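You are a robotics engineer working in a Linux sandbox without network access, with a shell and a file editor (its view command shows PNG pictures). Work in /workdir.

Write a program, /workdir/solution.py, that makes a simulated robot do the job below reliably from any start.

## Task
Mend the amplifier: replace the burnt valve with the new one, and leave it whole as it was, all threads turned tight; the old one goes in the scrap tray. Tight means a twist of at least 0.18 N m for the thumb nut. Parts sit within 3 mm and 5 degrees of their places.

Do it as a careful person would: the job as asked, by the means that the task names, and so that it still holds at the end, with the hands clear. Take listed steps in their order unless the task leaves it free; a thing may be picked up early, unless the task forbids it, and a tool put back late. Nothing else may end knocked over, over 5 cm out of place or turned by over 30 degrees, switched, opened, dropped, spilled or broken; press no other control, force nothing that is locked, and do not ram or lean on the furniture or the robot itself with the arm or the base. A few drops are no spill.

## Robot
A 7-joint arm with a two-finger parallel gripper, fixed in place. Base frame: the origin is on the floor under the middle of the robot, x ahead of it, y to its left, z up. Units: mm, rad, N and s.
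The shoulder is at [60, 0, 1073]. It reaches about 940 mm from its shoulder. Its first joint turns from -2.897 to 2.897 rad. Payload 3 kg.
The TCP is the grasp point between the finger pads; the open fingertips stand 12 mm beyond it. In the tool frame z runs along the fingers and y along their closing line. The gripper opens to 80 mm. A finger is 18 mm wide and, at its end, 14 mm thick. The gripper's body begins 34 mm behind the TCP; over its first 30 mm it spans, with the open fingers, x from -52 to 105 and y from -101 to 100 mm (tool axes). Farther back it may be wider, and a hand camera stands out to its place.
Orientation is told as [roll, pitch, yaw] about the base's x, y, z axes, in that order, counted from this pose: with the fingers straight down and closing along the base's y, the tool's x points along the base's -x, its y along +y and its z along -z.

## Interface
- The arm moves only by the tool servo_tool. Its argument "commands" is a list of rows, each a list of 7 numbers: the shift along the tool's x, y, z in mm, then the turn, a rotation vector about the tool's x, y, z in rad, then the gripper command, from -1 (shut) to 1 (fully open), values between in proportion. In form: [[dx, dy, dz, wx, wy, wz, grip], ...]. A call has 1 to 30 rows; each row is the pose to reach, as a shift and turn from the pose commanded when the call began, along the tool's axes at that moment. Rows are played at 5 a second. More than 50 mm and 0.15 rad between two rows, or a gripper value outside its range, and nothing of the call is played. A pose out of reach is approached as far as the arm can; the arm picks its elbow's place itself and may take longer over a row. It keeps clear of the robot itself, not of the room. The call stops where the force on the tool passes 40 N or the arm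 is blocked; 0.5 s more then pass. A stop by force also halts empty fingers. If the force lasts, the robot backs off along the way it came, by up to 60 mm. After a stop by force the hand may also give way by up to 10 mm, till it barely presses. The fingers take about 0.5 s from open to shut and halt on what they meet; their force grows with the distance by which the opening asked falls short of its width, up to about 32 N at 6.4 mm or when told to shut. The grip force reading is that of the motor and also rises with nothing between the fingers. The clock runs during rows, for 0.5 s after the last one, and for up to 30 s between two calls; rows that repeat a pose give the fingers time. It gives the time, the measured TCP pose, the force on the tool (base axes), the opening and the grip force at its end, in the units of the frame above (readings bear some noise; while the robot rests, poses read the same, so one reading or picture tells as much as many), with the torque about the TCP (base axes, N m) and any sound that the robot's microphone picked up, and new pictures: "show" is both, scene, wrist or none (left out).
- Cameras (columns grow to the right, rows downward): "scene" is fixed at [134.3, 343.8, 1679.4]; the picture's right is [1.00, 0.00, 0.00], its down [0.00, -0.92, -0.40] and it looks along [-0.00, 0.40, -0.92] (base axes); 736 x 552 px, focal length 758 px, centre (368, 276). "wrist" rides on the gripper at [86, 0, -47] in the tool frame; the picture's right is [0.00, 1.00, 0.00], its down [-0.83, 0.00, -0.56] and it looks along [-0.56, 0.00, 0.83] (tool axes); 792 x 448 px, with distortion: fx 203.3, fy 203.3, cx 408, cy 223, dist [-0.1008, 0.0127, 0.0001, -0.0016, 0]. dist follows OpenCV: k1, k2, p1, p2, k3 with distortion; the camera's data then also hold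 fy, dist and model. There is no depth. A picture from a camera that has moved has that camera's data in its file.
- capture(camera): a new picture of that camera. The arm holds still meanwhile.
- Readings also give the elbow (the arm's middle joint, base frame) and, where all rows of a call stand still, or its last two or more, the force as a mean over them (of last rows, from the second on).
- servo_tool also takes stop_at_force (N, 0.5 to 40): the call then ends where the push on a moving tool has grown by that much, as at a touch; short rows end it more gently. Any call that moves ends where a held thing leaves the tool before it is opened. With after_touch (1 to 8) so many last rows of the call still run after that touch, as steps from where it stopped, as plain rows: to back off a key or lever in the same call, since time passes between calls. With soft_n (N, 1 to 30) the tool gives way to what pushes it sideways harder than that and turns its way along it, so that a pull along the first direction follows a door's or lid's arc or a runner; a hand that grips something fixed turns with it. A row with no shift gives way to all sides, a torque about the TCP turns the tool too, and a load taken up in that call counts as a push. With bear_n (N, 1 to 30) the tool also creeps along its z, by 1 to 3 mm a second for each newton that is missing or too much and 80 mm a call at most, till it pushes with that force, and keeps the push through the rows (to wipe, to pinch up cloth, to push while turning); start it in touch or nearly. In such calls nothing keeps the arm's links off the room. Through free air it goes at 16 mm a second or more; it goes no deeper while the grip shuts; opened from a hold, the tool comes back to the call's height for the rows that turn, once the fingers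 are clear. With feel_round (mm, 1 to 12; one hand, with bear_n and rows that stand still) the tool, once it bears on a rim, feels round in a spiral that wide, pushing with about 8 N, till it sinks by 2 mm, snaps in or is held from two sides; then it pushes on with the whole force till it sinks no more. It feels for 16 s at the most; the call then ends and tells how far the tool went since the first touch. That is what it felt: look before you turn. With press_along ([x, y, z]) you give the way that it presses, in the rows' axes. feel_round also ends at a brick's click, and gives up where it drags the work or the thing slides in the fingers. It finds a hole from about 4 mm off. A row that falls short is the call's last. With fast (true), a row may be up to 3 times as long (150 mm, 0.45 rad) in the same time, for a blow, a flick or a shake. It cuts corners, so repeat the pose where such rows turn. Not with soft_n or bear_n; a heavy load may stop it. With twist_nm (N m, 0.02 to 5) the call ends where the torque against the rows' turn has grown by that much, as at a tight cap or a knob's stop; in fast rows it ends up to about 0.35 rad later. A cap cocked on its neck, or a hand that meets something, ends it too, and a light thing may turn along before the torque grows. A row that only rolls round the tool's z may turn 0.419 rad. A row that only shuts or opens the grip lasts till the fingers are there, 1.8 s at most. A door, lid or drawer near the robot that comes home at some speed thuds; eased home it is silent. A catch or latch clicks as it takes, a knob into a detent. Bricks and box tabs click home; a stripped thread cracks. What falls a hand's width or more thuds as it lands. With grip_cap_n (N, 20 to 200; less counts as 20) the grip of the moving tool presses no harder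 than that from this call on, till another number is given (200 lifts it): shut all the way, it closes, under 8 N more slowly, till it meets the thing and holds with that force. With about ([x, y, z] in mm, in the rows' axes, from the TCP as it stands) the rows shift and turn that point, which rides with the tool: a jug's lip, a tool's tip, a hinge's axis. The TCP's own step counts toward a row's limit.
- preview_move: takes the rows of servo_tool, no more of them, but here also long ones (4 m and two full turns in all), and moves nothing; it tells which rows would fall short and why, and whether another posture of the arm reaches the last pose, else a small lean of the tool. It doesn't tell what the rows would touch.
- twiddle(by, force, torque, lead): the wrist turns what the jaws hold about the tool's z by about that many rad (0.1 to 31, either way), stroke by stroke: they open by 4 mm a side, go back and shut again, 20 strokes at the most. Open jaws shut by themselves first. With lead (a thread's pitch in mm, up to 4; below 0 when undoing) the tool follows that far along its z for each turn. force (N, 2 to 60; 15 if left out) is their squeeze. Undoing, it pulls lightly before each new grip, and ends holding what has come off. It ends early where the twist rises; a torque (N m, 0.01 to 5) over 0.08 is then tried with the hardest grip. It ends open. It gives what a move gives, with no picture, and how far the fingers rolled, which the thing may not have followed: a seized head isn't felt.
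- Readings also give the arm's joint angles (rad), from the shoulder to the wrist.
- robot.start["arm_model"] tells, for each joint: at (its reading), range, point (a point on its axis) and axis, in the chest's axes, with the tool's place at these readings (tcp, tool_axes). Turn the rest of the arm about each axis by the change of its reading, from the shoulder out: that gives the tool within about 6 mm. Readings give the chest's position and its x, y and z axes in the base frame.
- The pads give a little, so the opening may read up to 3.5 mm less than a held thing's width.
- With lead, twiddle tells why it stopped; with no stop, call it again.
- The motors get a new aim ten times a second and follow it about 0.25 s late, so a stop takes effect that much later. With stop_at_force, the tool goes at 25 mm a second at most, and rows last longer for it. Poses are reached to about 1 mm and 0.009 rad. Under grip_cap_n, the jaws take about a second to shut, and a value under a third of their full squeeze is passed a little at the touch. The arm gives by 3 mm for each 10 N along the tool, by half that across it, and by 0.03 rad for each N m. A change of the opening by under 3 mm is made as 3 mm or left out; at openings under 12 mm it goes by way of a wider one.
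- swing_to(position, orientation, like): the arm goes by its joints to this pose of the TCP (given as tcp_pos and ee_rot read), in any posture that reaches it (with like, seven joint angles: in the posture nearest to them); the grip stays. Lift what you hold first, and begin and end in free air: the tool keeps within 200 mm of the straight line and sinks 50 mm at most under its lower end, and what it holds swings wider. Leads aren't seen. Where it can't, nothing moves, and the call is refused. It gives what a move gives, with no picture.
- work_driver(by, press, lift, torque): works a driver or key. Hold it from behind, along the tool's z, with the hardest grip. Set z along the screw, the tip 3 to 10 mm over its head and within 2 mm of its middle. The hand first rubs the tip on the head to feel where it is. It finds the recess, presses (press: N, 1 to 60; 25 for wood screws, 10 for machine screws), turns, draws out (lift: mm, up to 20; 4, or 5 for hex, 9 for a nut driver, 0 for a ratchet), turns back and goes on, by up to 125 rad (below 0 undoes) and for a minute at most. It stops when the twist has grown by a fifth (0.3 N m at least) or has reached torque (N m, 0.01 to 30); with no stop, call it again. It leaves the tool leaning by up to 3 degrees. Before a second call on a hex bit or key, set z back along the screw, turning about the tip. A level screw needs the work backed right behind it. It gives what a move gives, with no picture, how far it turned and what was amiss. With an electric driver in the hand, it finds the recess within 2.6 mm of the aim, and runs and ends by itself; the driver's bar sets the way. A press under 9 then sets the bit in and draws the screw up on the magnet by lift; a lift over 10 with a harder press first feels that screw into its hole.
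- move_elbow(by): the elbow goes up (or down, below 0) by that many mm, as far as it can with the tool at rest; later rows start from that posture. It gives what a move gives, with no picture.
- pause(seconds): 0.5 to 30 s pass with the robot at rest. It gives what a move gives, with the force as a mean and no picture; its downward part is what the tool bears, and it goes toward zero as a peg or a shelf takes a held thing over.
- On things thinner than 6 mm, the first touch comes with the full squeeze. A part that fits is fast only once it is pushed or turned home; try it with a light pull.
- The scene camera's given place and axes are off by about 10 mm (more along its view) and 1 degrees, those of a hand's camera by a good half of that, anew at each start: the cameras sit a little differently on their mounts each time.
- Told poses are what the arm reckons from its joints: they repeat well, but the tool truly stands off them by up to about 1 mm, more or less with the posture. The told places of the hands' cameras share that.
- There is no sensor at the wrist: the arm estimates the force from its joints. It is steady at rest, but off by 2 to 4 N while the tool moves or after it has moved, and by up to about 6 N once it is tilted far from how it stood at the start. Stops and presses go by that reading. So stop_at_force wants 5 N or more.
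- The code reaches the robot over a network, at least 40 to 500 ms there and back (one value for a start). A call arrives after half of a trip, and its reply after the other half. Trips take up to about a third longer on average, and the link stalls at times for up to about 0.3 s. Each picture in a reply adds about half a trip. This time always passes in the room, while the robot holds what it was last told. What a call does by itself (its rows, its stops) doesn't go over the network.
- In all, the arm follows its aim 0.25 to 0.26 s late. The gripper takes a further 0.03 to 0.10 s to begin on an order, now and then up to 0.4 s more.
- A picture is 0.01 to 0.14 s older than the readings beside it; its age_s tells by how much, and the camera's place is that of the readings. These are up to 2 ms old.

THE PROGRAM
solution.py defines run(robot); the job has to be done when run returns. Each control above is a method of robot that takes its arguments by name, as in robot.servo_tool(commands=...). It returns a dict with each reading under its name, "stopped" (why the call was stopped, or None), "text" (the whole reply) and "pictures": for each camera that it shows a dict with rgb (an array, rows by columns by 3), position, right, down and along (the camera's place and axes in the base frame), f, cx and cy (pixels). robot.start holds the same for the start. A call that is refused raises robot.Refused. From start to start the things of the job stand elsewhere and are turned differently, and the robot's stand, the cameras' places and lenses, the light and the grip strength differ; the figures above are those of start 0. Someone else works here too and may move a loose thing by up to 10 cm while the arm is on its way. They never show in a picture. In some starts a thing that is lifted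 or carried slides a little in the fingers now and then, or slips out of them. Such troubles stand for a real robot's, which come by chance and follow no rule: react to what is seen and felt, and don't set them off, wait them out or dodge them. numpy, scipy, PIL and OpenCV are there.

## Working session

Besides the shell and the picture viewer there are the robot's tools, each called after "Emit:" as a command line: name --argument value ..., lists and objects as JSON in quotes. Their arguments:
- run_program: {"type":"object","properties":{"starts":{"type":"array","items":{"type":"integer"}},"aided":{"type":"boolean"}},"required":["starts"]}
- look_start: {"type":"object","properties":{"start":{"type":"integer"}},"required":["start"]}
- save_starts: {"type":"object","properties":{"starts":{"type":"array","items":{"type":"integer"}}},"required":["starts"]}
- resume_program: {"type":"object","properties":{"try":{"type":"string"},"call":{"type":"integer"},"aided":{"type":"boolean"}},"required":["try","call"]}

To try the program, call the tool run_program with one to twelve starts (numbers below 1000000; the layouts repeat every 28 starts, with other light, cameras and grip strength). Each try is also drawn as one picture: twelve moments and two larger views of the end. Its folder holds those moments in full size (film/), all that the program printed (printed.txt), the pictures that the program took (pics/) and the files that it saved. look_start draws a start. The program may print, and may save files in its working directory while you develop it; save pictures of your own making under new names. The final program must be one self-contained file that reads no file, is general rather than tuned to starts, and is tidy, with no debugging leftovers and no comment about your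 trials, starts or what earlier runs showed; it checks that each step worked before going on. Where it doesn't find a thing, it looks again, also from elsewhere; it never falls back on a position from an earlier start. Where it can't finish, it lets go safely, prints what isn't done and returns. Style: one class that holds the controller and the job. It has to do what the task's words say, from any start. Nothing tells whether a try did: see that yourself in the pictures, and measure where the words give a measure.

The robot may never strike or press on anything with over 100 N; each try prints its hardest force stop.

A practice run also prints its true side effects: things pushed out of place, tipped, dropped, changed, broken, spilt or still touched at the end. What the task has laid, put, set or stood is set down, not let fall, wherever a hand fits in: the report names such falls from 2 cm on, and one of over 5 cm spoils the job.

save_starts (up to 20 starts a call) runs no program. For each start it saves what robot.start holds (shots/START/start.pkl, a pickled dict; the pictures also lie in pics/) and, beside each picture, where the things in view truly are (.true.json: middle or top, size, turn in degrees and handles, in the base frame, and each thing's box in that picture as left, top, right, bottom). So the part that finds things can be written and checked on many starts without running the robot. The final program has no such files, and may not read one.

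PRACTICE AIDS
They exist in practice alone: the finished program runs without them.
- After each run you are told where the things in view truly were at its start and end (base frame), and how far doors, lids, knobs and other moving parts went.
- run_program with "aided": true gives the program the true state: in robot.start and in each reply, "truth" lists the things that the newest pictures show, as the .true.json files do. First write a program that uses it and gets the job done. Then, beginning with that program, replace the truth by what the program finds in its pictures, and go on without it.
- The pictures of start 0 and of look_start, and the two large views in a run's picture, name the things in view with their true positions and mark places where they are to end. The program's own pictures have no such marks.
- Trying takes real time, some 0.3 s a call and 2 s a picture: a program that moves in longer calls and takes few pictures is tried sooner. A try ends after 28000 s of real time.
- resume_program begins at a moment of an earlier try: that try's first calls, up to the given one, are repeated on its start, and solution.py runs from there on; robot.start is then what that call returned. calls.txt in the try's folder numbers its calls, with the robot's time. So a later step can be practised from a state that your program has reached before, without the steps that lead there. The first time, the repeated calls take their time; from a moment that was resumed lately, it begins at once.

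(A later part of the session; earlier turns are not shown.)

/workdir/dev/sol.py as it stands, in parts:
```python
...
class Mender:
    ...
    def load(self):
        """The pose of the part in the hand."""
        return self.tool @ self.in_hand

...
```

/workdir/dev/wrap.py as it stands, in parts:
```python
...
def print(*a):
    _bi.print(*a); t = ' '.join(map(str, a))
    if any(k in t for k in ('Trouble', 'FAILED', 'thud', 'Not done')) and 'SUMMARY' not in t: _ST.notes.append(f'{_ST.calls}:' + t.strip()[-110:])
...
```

```bash
cd /workdir; cat /tmp/t2 | grep -v short | cut -c1-130; ls runs/088_start137/pics | grep png | tr '\n' ' '; sed -n '112,150p' runs/088_start137/calls.txt | tr '\n' ';'; python - <<'E'
import cv2,numpy as np
ims=[]
for k in range(132,144):
    im=cv2.imread(f'runs/088_start{k}/film.png')[600:1000,:]
    im=cv2.resize(im,None,fx=.62,fy=.62,interpolation=cv2.INTER_AREA); cv2.putText(im,str(k),(2,20),0,.7,(0,255,255),2); ims.append(im)
cv2.imwrite('v/ends.png',np.vstack([np.hstack(ims[i:i+2]) for i in range(0,12,2)]))
E
```

```text
0 ok calls 166 looks 19 worst (1.8, ['attempt', 'scrap_valve', 'lay_down']) az -42 steps 13 cpu 37 [(-75, -125, 1), (0, 0, 0)]
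1 ok calls 179 looks 22 worst (1.8, ['attempt', 'scrap_valve', 'lay_down']) az -35 steps 14 cpu 49 [(-75, -125, 1), (0, 0, 0)]
2 ok calls 150 looks 16 worst (1.8, ['attempt', 'scrap_valve', 'lay_down']) az -42 steps 12 cpu 26 [(-75, -125, 1), (0, 0, 0)]
3 ok calls 154 looks 16 worst (1.8, ['attempt', 'scrap_valve', 'lay_down']) az -35 steps 12 cpu 25 [(-75, -125, 1), (0, 0, 0)]
4 ok calls 154 looks 16 worst (1.8, ['attempt', 'scrap_valve', 'lay_down']) az -42 steps 12 cpu 24 [(-75, -125, 1), (0, 0, 0)]
5 ok calls 169 looks 19 worst (1.8, ['attempt', 'scrap_valve', 'lay_down']) az -92 steps 13 cpu 36 [(-135, -125, 1), (0, 0, 0)]
6 ok calls 151 looks 16 worst (1.8, ['attempt', 'scrap_valve', 'lay_down']) az -42 steps 12 cpu 26 [(-75, -125, 1), (0, 0, 0)]
7 ok calls 159 looks 16 worst (1.8, ['attempt', 'scrap_valve', 'lay_down']) az -92 steps 12 cpu 26 [(-135, -125, 1), (0, 0, 0)]
8 ok calls 168 looks 19 worst (1.8, ['attempt', 'scrap_valve', 'lay_down']) az -42 steps 13 cpu 35 [(-135, -125, 1), (0, 0, 0)]
9 ok calls 174 looks 19 worst (1.8, ['attempt', 'scrap_valve', 'lay_down']) az -35 steps 13 cpu 48 [(-75, -125, 1), (0, 0, 0)]
10 ok calls 154 looks 16 worst (1.8, ['attempt', 'scrap_valve', 'lay_down']) az -35 steps 12 cpu 30 [(-75, -125, 1), (0, 0, 0)]
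11 ok calls 168 looks 19 worst (1.8, ['attempt', 'scrap_valve', 'lay_down']) az -35 steps 13 cpu 37 [(-75, -125, 1), (0, 0, 0)]
12 ok calls 174 looks 19 worst (1.8, ['attempt', 'scrap_valve', 'lay_down']) az -42 steps 13 cpu 38 [(385, -125, 1), (0, 0, 0)]
13 ok calls 165 looks 19 worst (1.8, ['attempt', 'scrap_valve', 'lay_down']) az -92 steps 13 cpu 37 [(-135, -125, 1), (0, 0, 0)]
14 ok calls 154 looks 16 worst (1.8, ['attempt', 'scrap_valve', 'lay_down']) az -35 steps 12 cpu 26 [(-75, -125, 1), (0, 0, 0)]
15 ok calls 173 looks 19 worst (1.8, ['attempt', 'scrap_valve', 'lay_down']) az -35 steps 13 cpu 41 [(385, -105, 1), (0, 0, 0)]
16 ok calls 167 looks 19 worst (1.8, ['attempt', 'scrap_valve', 'lay_down']) az -42 steps 13 cpu 35 [(-95, -125, 1), (0, 0, 0)]
17 ok calls 170 looks 19 worst (-1.2, ['attempt', 'scrap_valve', 'lay_down']) az -42 steps 13 cpu 38 [(-135, -125, 1), (0, 0, 0)]
18 ok calls 156 looks 16 worst (1.8, ['attempt', 'scrap_valve', 'lay_down']) az -42 steps 12 cpu 27 [(-75, -125, 1), (0, 0, 0)]
19 ok calls 172 looks 19 worst (1.8, ['attempt', 'scrap_valve', 'lay_down']) az -92 steps 14 cpu 34 [(-135, -125, 1), (0, 0, 0)]
20 ok calls 154 looks 16 worst (1.8, ['attempt', 'scrap_valve', 'lay_down']) az -42 steps 12 cpu 25 [(-75, -125, 1), (0, 0, 0)]
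21 ok calls 154 looks 16 worst (1.8, ['attempt', 'scrap_valve', 'lay_down']) az -42 steps 12 cpu 26 [(-75, -125, 1), (0, 0, 0)]
22 ok calls 154 looks 16 worst (1.8, ['attempt', 'scrap_valve', 'lay_down']) az -35 steps 12 cpu 28 [(-75, -125, 1), (0, 0, 0)]
23 ok calls 155 looks 16 worst (1.7, ['attempt', 'scrap_valve', 'lay_down']) az -92 steps 12 cpu 26 [(-135, -125, 1), (0, 0, 0)]
24 ok calls 153 looks 16 worst (1.8, ['attempt', 'scrap_valve', 'lay_down']) az -92 steps 12 cpu 32 [(-135, -125, 1), (0, 0, 0)]
25 ok calls 154 looks 16 worst (1.8, ['attempt', 'scrap_valve', 'lay_down']) az -35 steps 12 cpu 30 [(-75, -125, 1), (0, 0, 0)]
26 ok calls 154 looks 16 worst (1.8, ['attempt', 'scrap_valve', 'lay_down']) az -42 steps 12 cpu 27 [(-75, -125, 1), (0, 0, 0)]
27 ok calls 170 looks 19 worst (1.8, ['attempt', 'scrap_valve', 'lay_down']) az -35 steps 13 cpu 35 [(-95, -125, 1), (0, 0, 0)]
000_scene.png 000_wrist.png 001_scene.png 002_wrist.png 005_wrist.png 008_wrist.png 010_wrist.png 013_wrist.png 015_wrist.png 019_wrist.png 023_wrist.png 027_wrist.png 030_wrist.png 034_wrist.png 081_wrist.png 088_wrist.png 102_wrist.png 104_wrist.png 111_wrist.png 119_wrist.png 123_wrist.png 131_wrist.png 138_wrist.png 141_wrist.png 143_wrist.png 147_wrist.png 160_wrist.png 162_wrist.png 167_wrist.png 169_wrist.png 171_wrist.png 173_wrist.png 175_wrist.png 178_wrist.png 181_wrist.png 184_wrist.png 187_wrist.png 192_wrist.png 194_wrist.png 197_wrist.png 199_wrist.png 201_wrist.png 203_wrist.png 205_wrist.png 207_wrist.png 211_wrist.png 214_wrist.png 216_wrist.png 221_wrist.png 224_wrist.png 226_wrist.png 228_wrist.png 230_wrist.png 232_wrist.png 235_wrist.png 237_wrist.png 240_wrist.png 243_wrist.png 245_wrist.png 251_wrist.png 253_wrist.png 255_wrist.png 257_wrist.png 259_wrist.png 261_wrist.png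 264_wrist.png 266_wrist.png 269_wrist.png 272_wrist.png 274_wrist.png 280_wrist.png 282_wrist.png 284_wrist.png 286_wrist.png 288_wrist.png 290_wrist.png 293_wrist.png 295_wrist.png 298_wrist.png 301_wrist.png 303_wrist.png 309_wrist.png 311_wrist.png 313_wrist.png 315_wrist.png 317_wrist.png 319_wrist.png 322_wrist.png 324_wrist.png 327_wrist.png 330_wrist.png 332_wrist.png 337_wrist.png 340_wrist.png 342_wrist.png 344_wrist.png 346_wrist.png 348_wrist.png 350_wrist.png 352_wrist.png 356_wrist.png 359_wrist.png 361_wrist.png 366_wrist.png 368_wrist.png 371_wrist.png 373_wrist.png 375_wrist.png 377_wrist.png 380_wrist.png 382_wrist.png 385_wrist.png 388_wrist.png 390_wrist.png 396_wrist.png 398_wrist.png 400_wrist.png 402_wrist.png 404_wrist.png 406_wrist.png 408_wrist.png 410_wrist.png 414_wrist.png 417_wrist.png 419_wrist.png 422_wrist.png 424_wrist.png 428_wrist.png 430_wrist.png 434_wrist.png 436_wrist.png 438_wrist.png 440_wrist.png 442_wrist.png 444_wrist.png 447_wrist.png 450_wrist.png 452_wrist.png 458_wrist.png 460_wrist.png 462_wrist.png 464_wrist.png 466_wrist.png 468_wrist.png 470_wrist.png 472_wrist.png 475_wrist.png 479_wrist.png 481_wrist.png 486_wrist.png 488_wrist.png 490_wrist.png 492_wrist.png 494_wrist.png 496_wrist.png 498_wrist.png 500_wrist.png 504_wrist.png 507_wrist.png 509_wrist.png 112 417.0 s servo_tool;113 420.6 s servo_tool;114 422.0 s servo_tool;115 423.4 s servo_tool;116 424.5 s servo_tool;117 424.7 s capture;118 426.3 s servo_tool;119 430.1 s swing_to;120 430.3 s capture;121 433.3 s swing_to;122 433.5 s capture;123 463.7 s servo_tool;124 465.5 s swing_to;125 465.8 s capture;126 466.9 s servo_tool;127 467.9 s servo_tool;128 468.8 s servo_tool;129 471.7 s servo_tool;130 473.1 s servo_tool;131 479.2 s servo_tool;132 480.5 s servo_tool;133 481.4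 s swing_to;134 482.7 s servo_tool;135 485.7 s servo_tool;136 488.9 s swing_to;137 489.0 s capture;138 492.1 s swing_to;139 492.4 s capture;140 517.0 s swing_to;141 518.6 s servo_tool;142 519.5 s servo_tool;143 519.8 s capture;144 522.7 s swing_to;145 522.9 s capture;146 527.7 s swing_to;147 527.9 s capture;148 530.2 s swing_to;149 530.5 s capture;150 537.4 s swing_to;
```

View /workdir/v/ends.png

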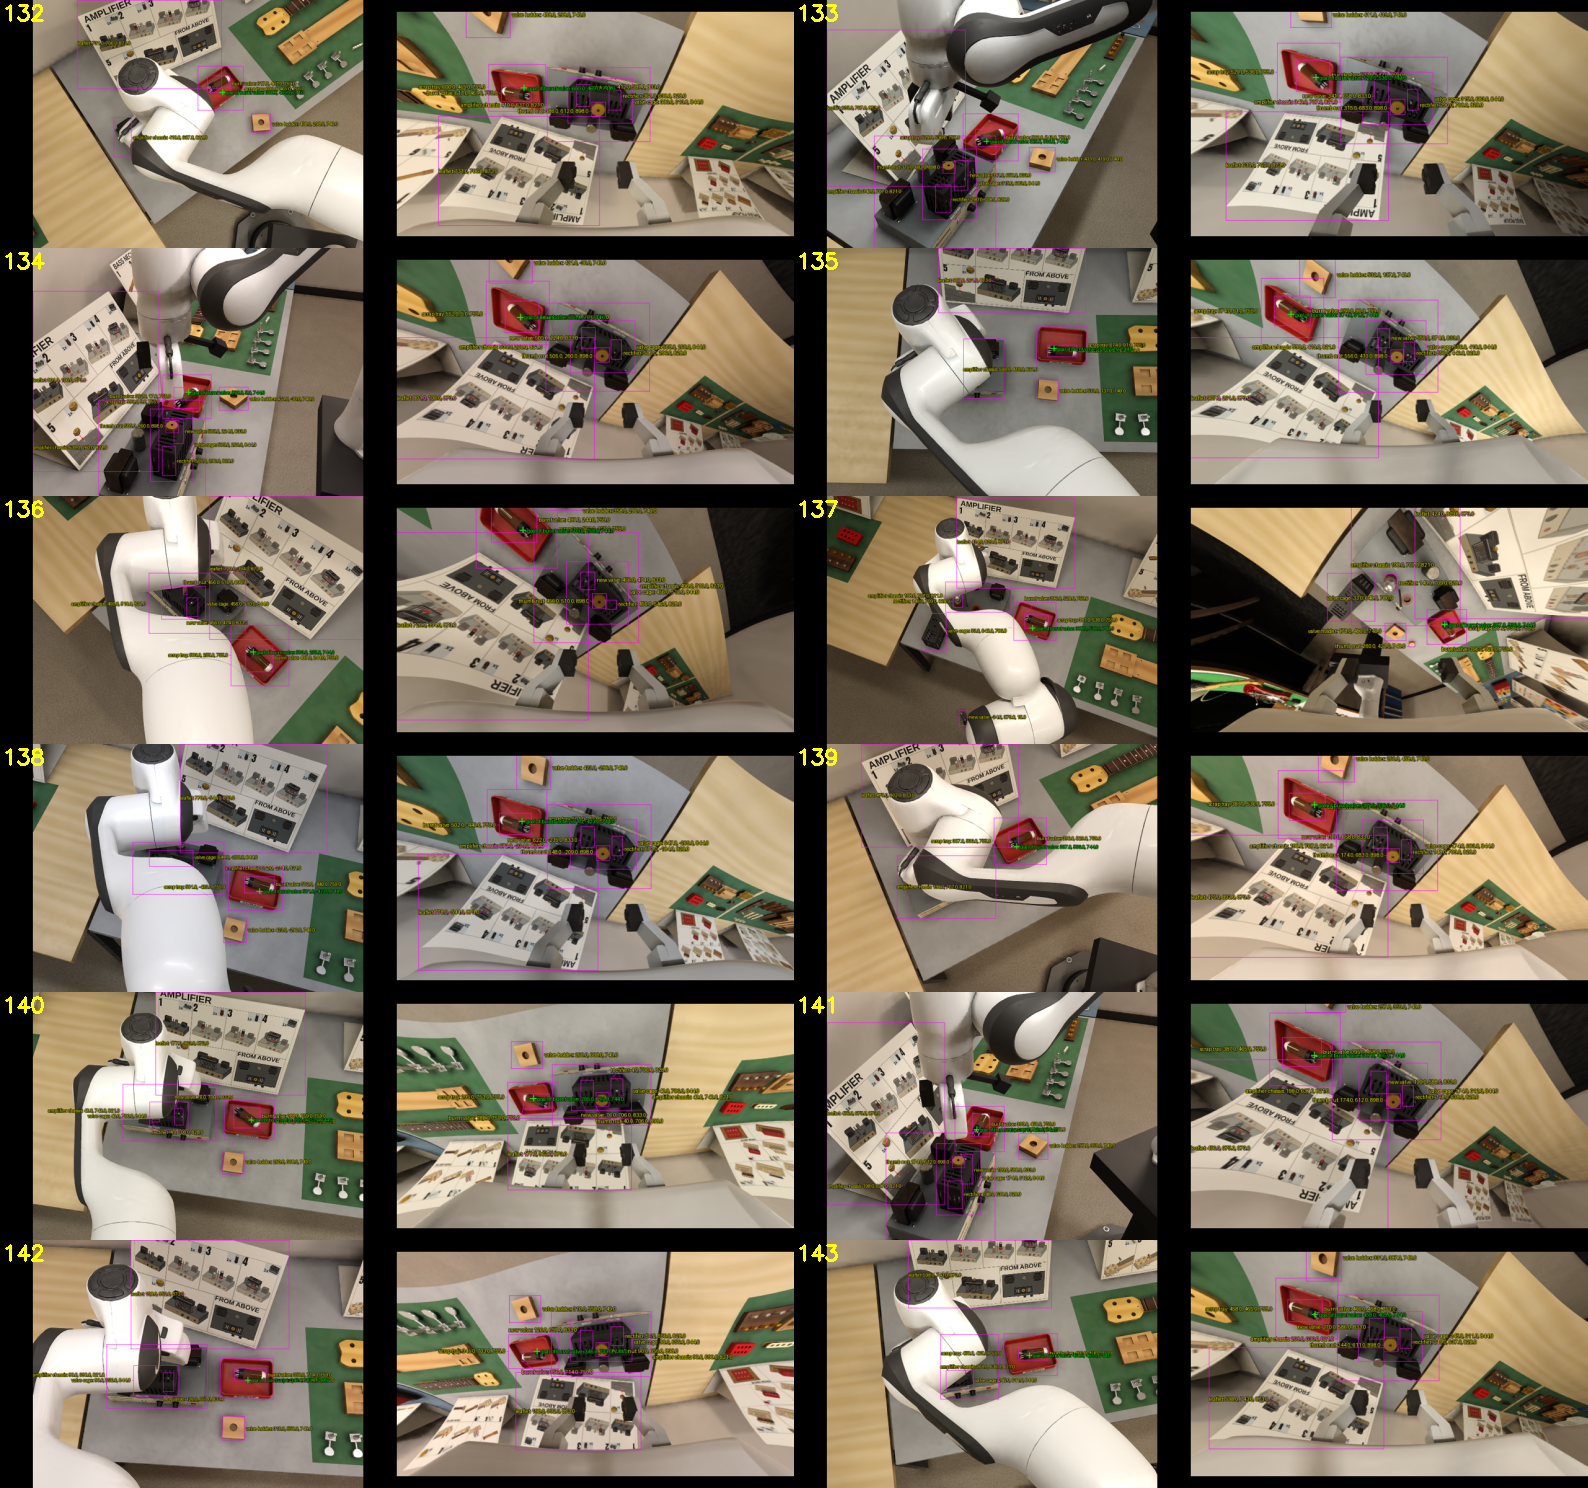

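View /workdir/runs/088_start137/film.png

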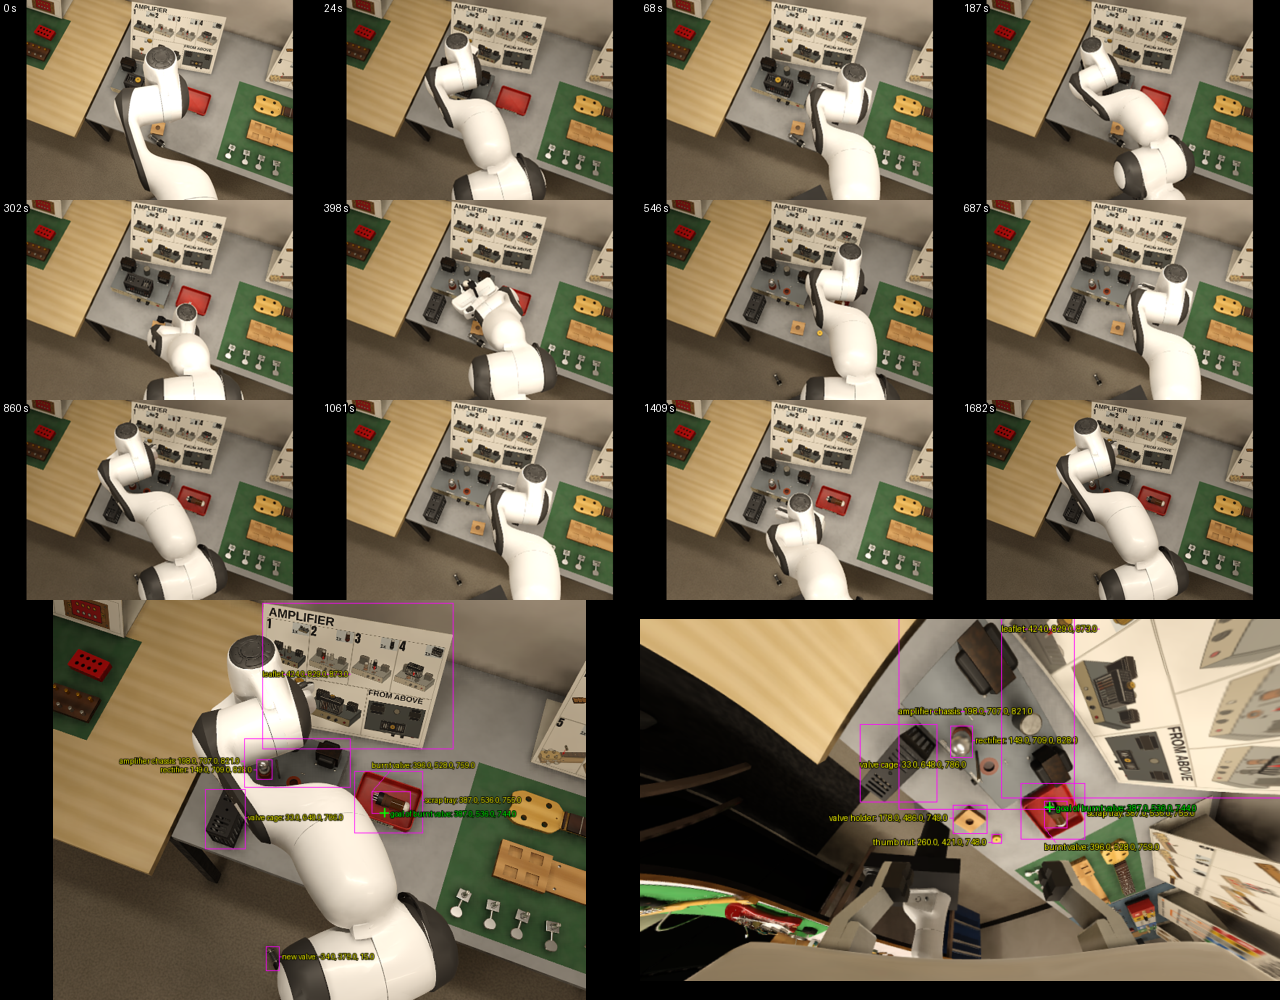

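```bash
cd /workdir && python - <<'E'
import cv2,numpy as np,json
ims=[]
for k in (138,141,143,147,160,162,167,169):
    im=cv2.imread(f'runs/088_start137/pics/{k:03d}_wrist.png'); j=json.load(open(f'runs/088_start137/pics/{k:03d}_wrist.json')); print(k,j.get('position'),j.get('time'))
    im=(255*(im/255)**.7).astype(np.uint8); im=cv2.resize(im,None,fx=.66,fy=.66,interpolation=cv2.INTER_AREA); cv2.putText(im,str(k),(2,20),0,.7,(0,0,255),2); ims.append(im)
ims.append(ims[0]*0)
cv2.imwrite('v/a.png',np.vstack([np.hstack(ims[i:i+3]) for i in range(0,9,3)]))
E
cat runs/088_start137/printed.txt | head -3; grep -c . runs/088_start137/calls.txt; sed -n '1,3p;123,146p' runs/088_start137/calls.txt | tr '\n' ';'
```

```text
138 [473.4, 448.3, 838.4] None
141 [115.8, 398.6, 964.2] None
143 [166.3, 389.1, 964.5] None
147 [195.7, 337.6, 852.4] None
160 [96.0, 575.1, 1038.9] None
162 [286.6, 385.1, 1038.2] None
167 [115.9, 399.3, 947.7] None
169 [166.1, 389.1, 947.3] None
Trouble: the new valve slipped out of the fingers.
Trouble: the new valve was not found.
Trouble: the new valve was not found.
466
1 0.2 s capture;2 4.0 s capture;3 9.8 s swing_to;123 463.7 s servo_tool;124 465.5 s swing_to;125 465.8 s capture;126 466.9 s servo_tool;127 467.9 s servo_tool;128 468.8 s servo_tool;129 471.7 s servo_tool;130 473.1 s servo_tool;131 479.2 s servo_tool;132 480.5 s servo_tool;133 481.4 s swing_to;134 482.7 s servo_tool;135 485.7 s servo_tool;136 488.9 s swing_to;137 489.0 s capture;138 492.1 s swing_to;139 492.4 s capture;140 517.0 s swing_to;141 518.6 s servo_tool;142 519.5 s servo_tool;143 519.8 s capture;144 522.7 s swing_to;145 522.9 s capture;146 527.7 s swing_to;
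```

View /workdir/v/a.png

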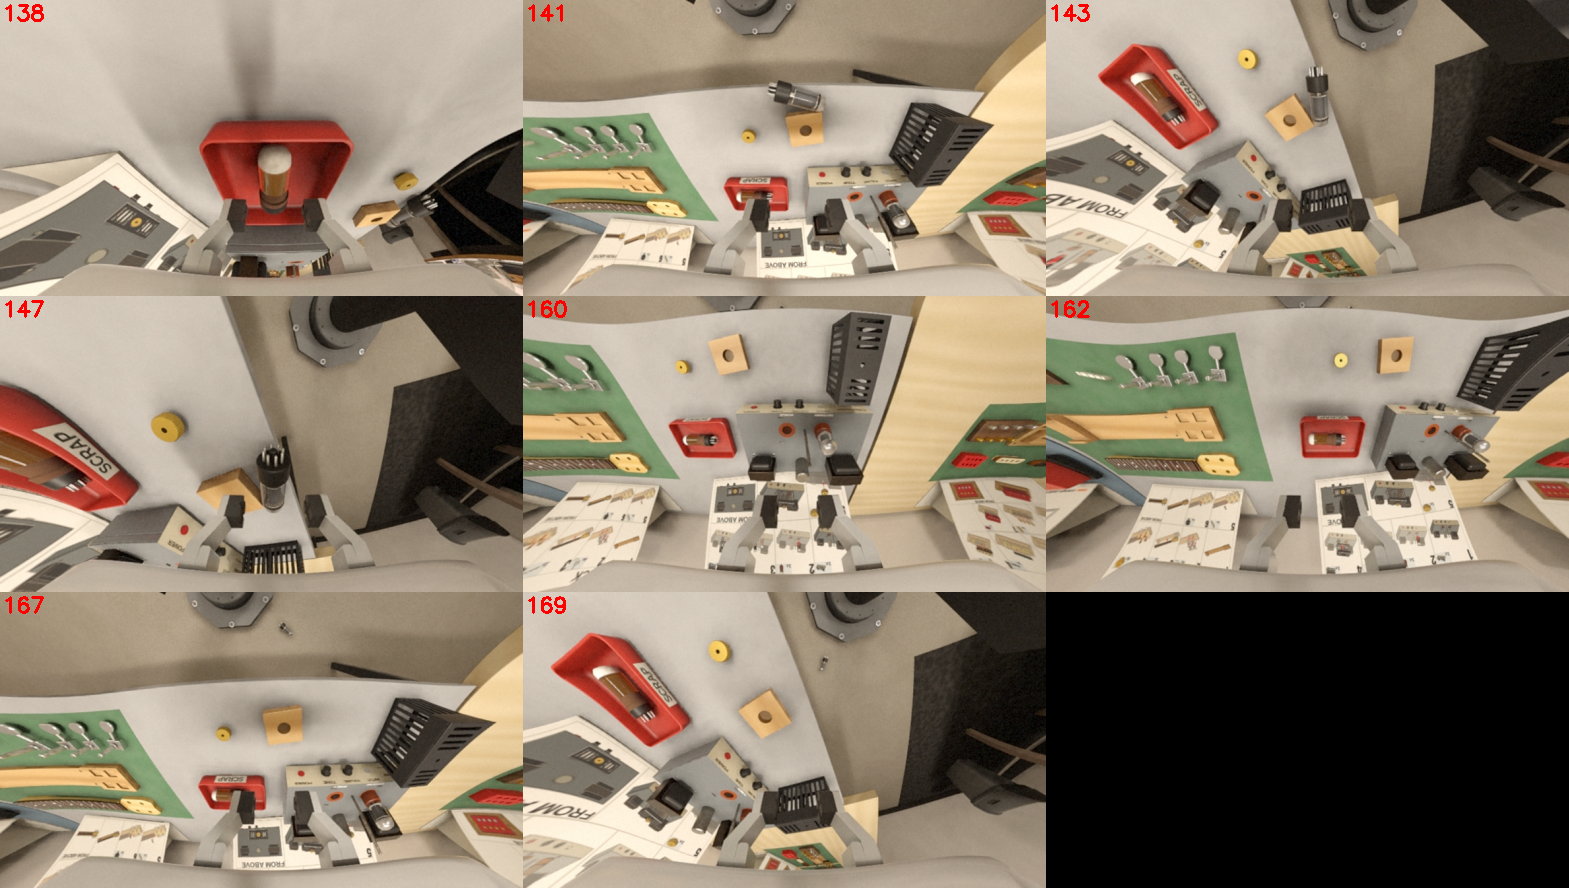

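```bash
cd /workdir && cmp solution.py runs/088_start143/solution.py && cmp solution.py dev/sol.py && echo identical; grep -c "^class " solution.py; grep -n "pickle\|truth\|open(" solution.py; grep -c "" runs/088_start1{32,33,34,35,36,38,39,40,41,42,43}/printed.txt; grep -l "Not done" runs/088_start*/printed.txt
```

```text
identical
1
runs/088_start132/printed.txt:1
runs/088_start133/printed.txt:0
runs/088_start134/printed.txt:0
runs/088_start135/printed.txt:2
runs/088_start136/printed.txt:1
runs/088_start138/printed.txt:0
runs/088_start139/printed.txt:0
runs/088_start140/printed.txt:0
runs/088_start141/printed.txt:0
runs/088_start142/printed.txt:1
runs/088_start143/printed.txt:1
runs/088_start137/printed.txt
```

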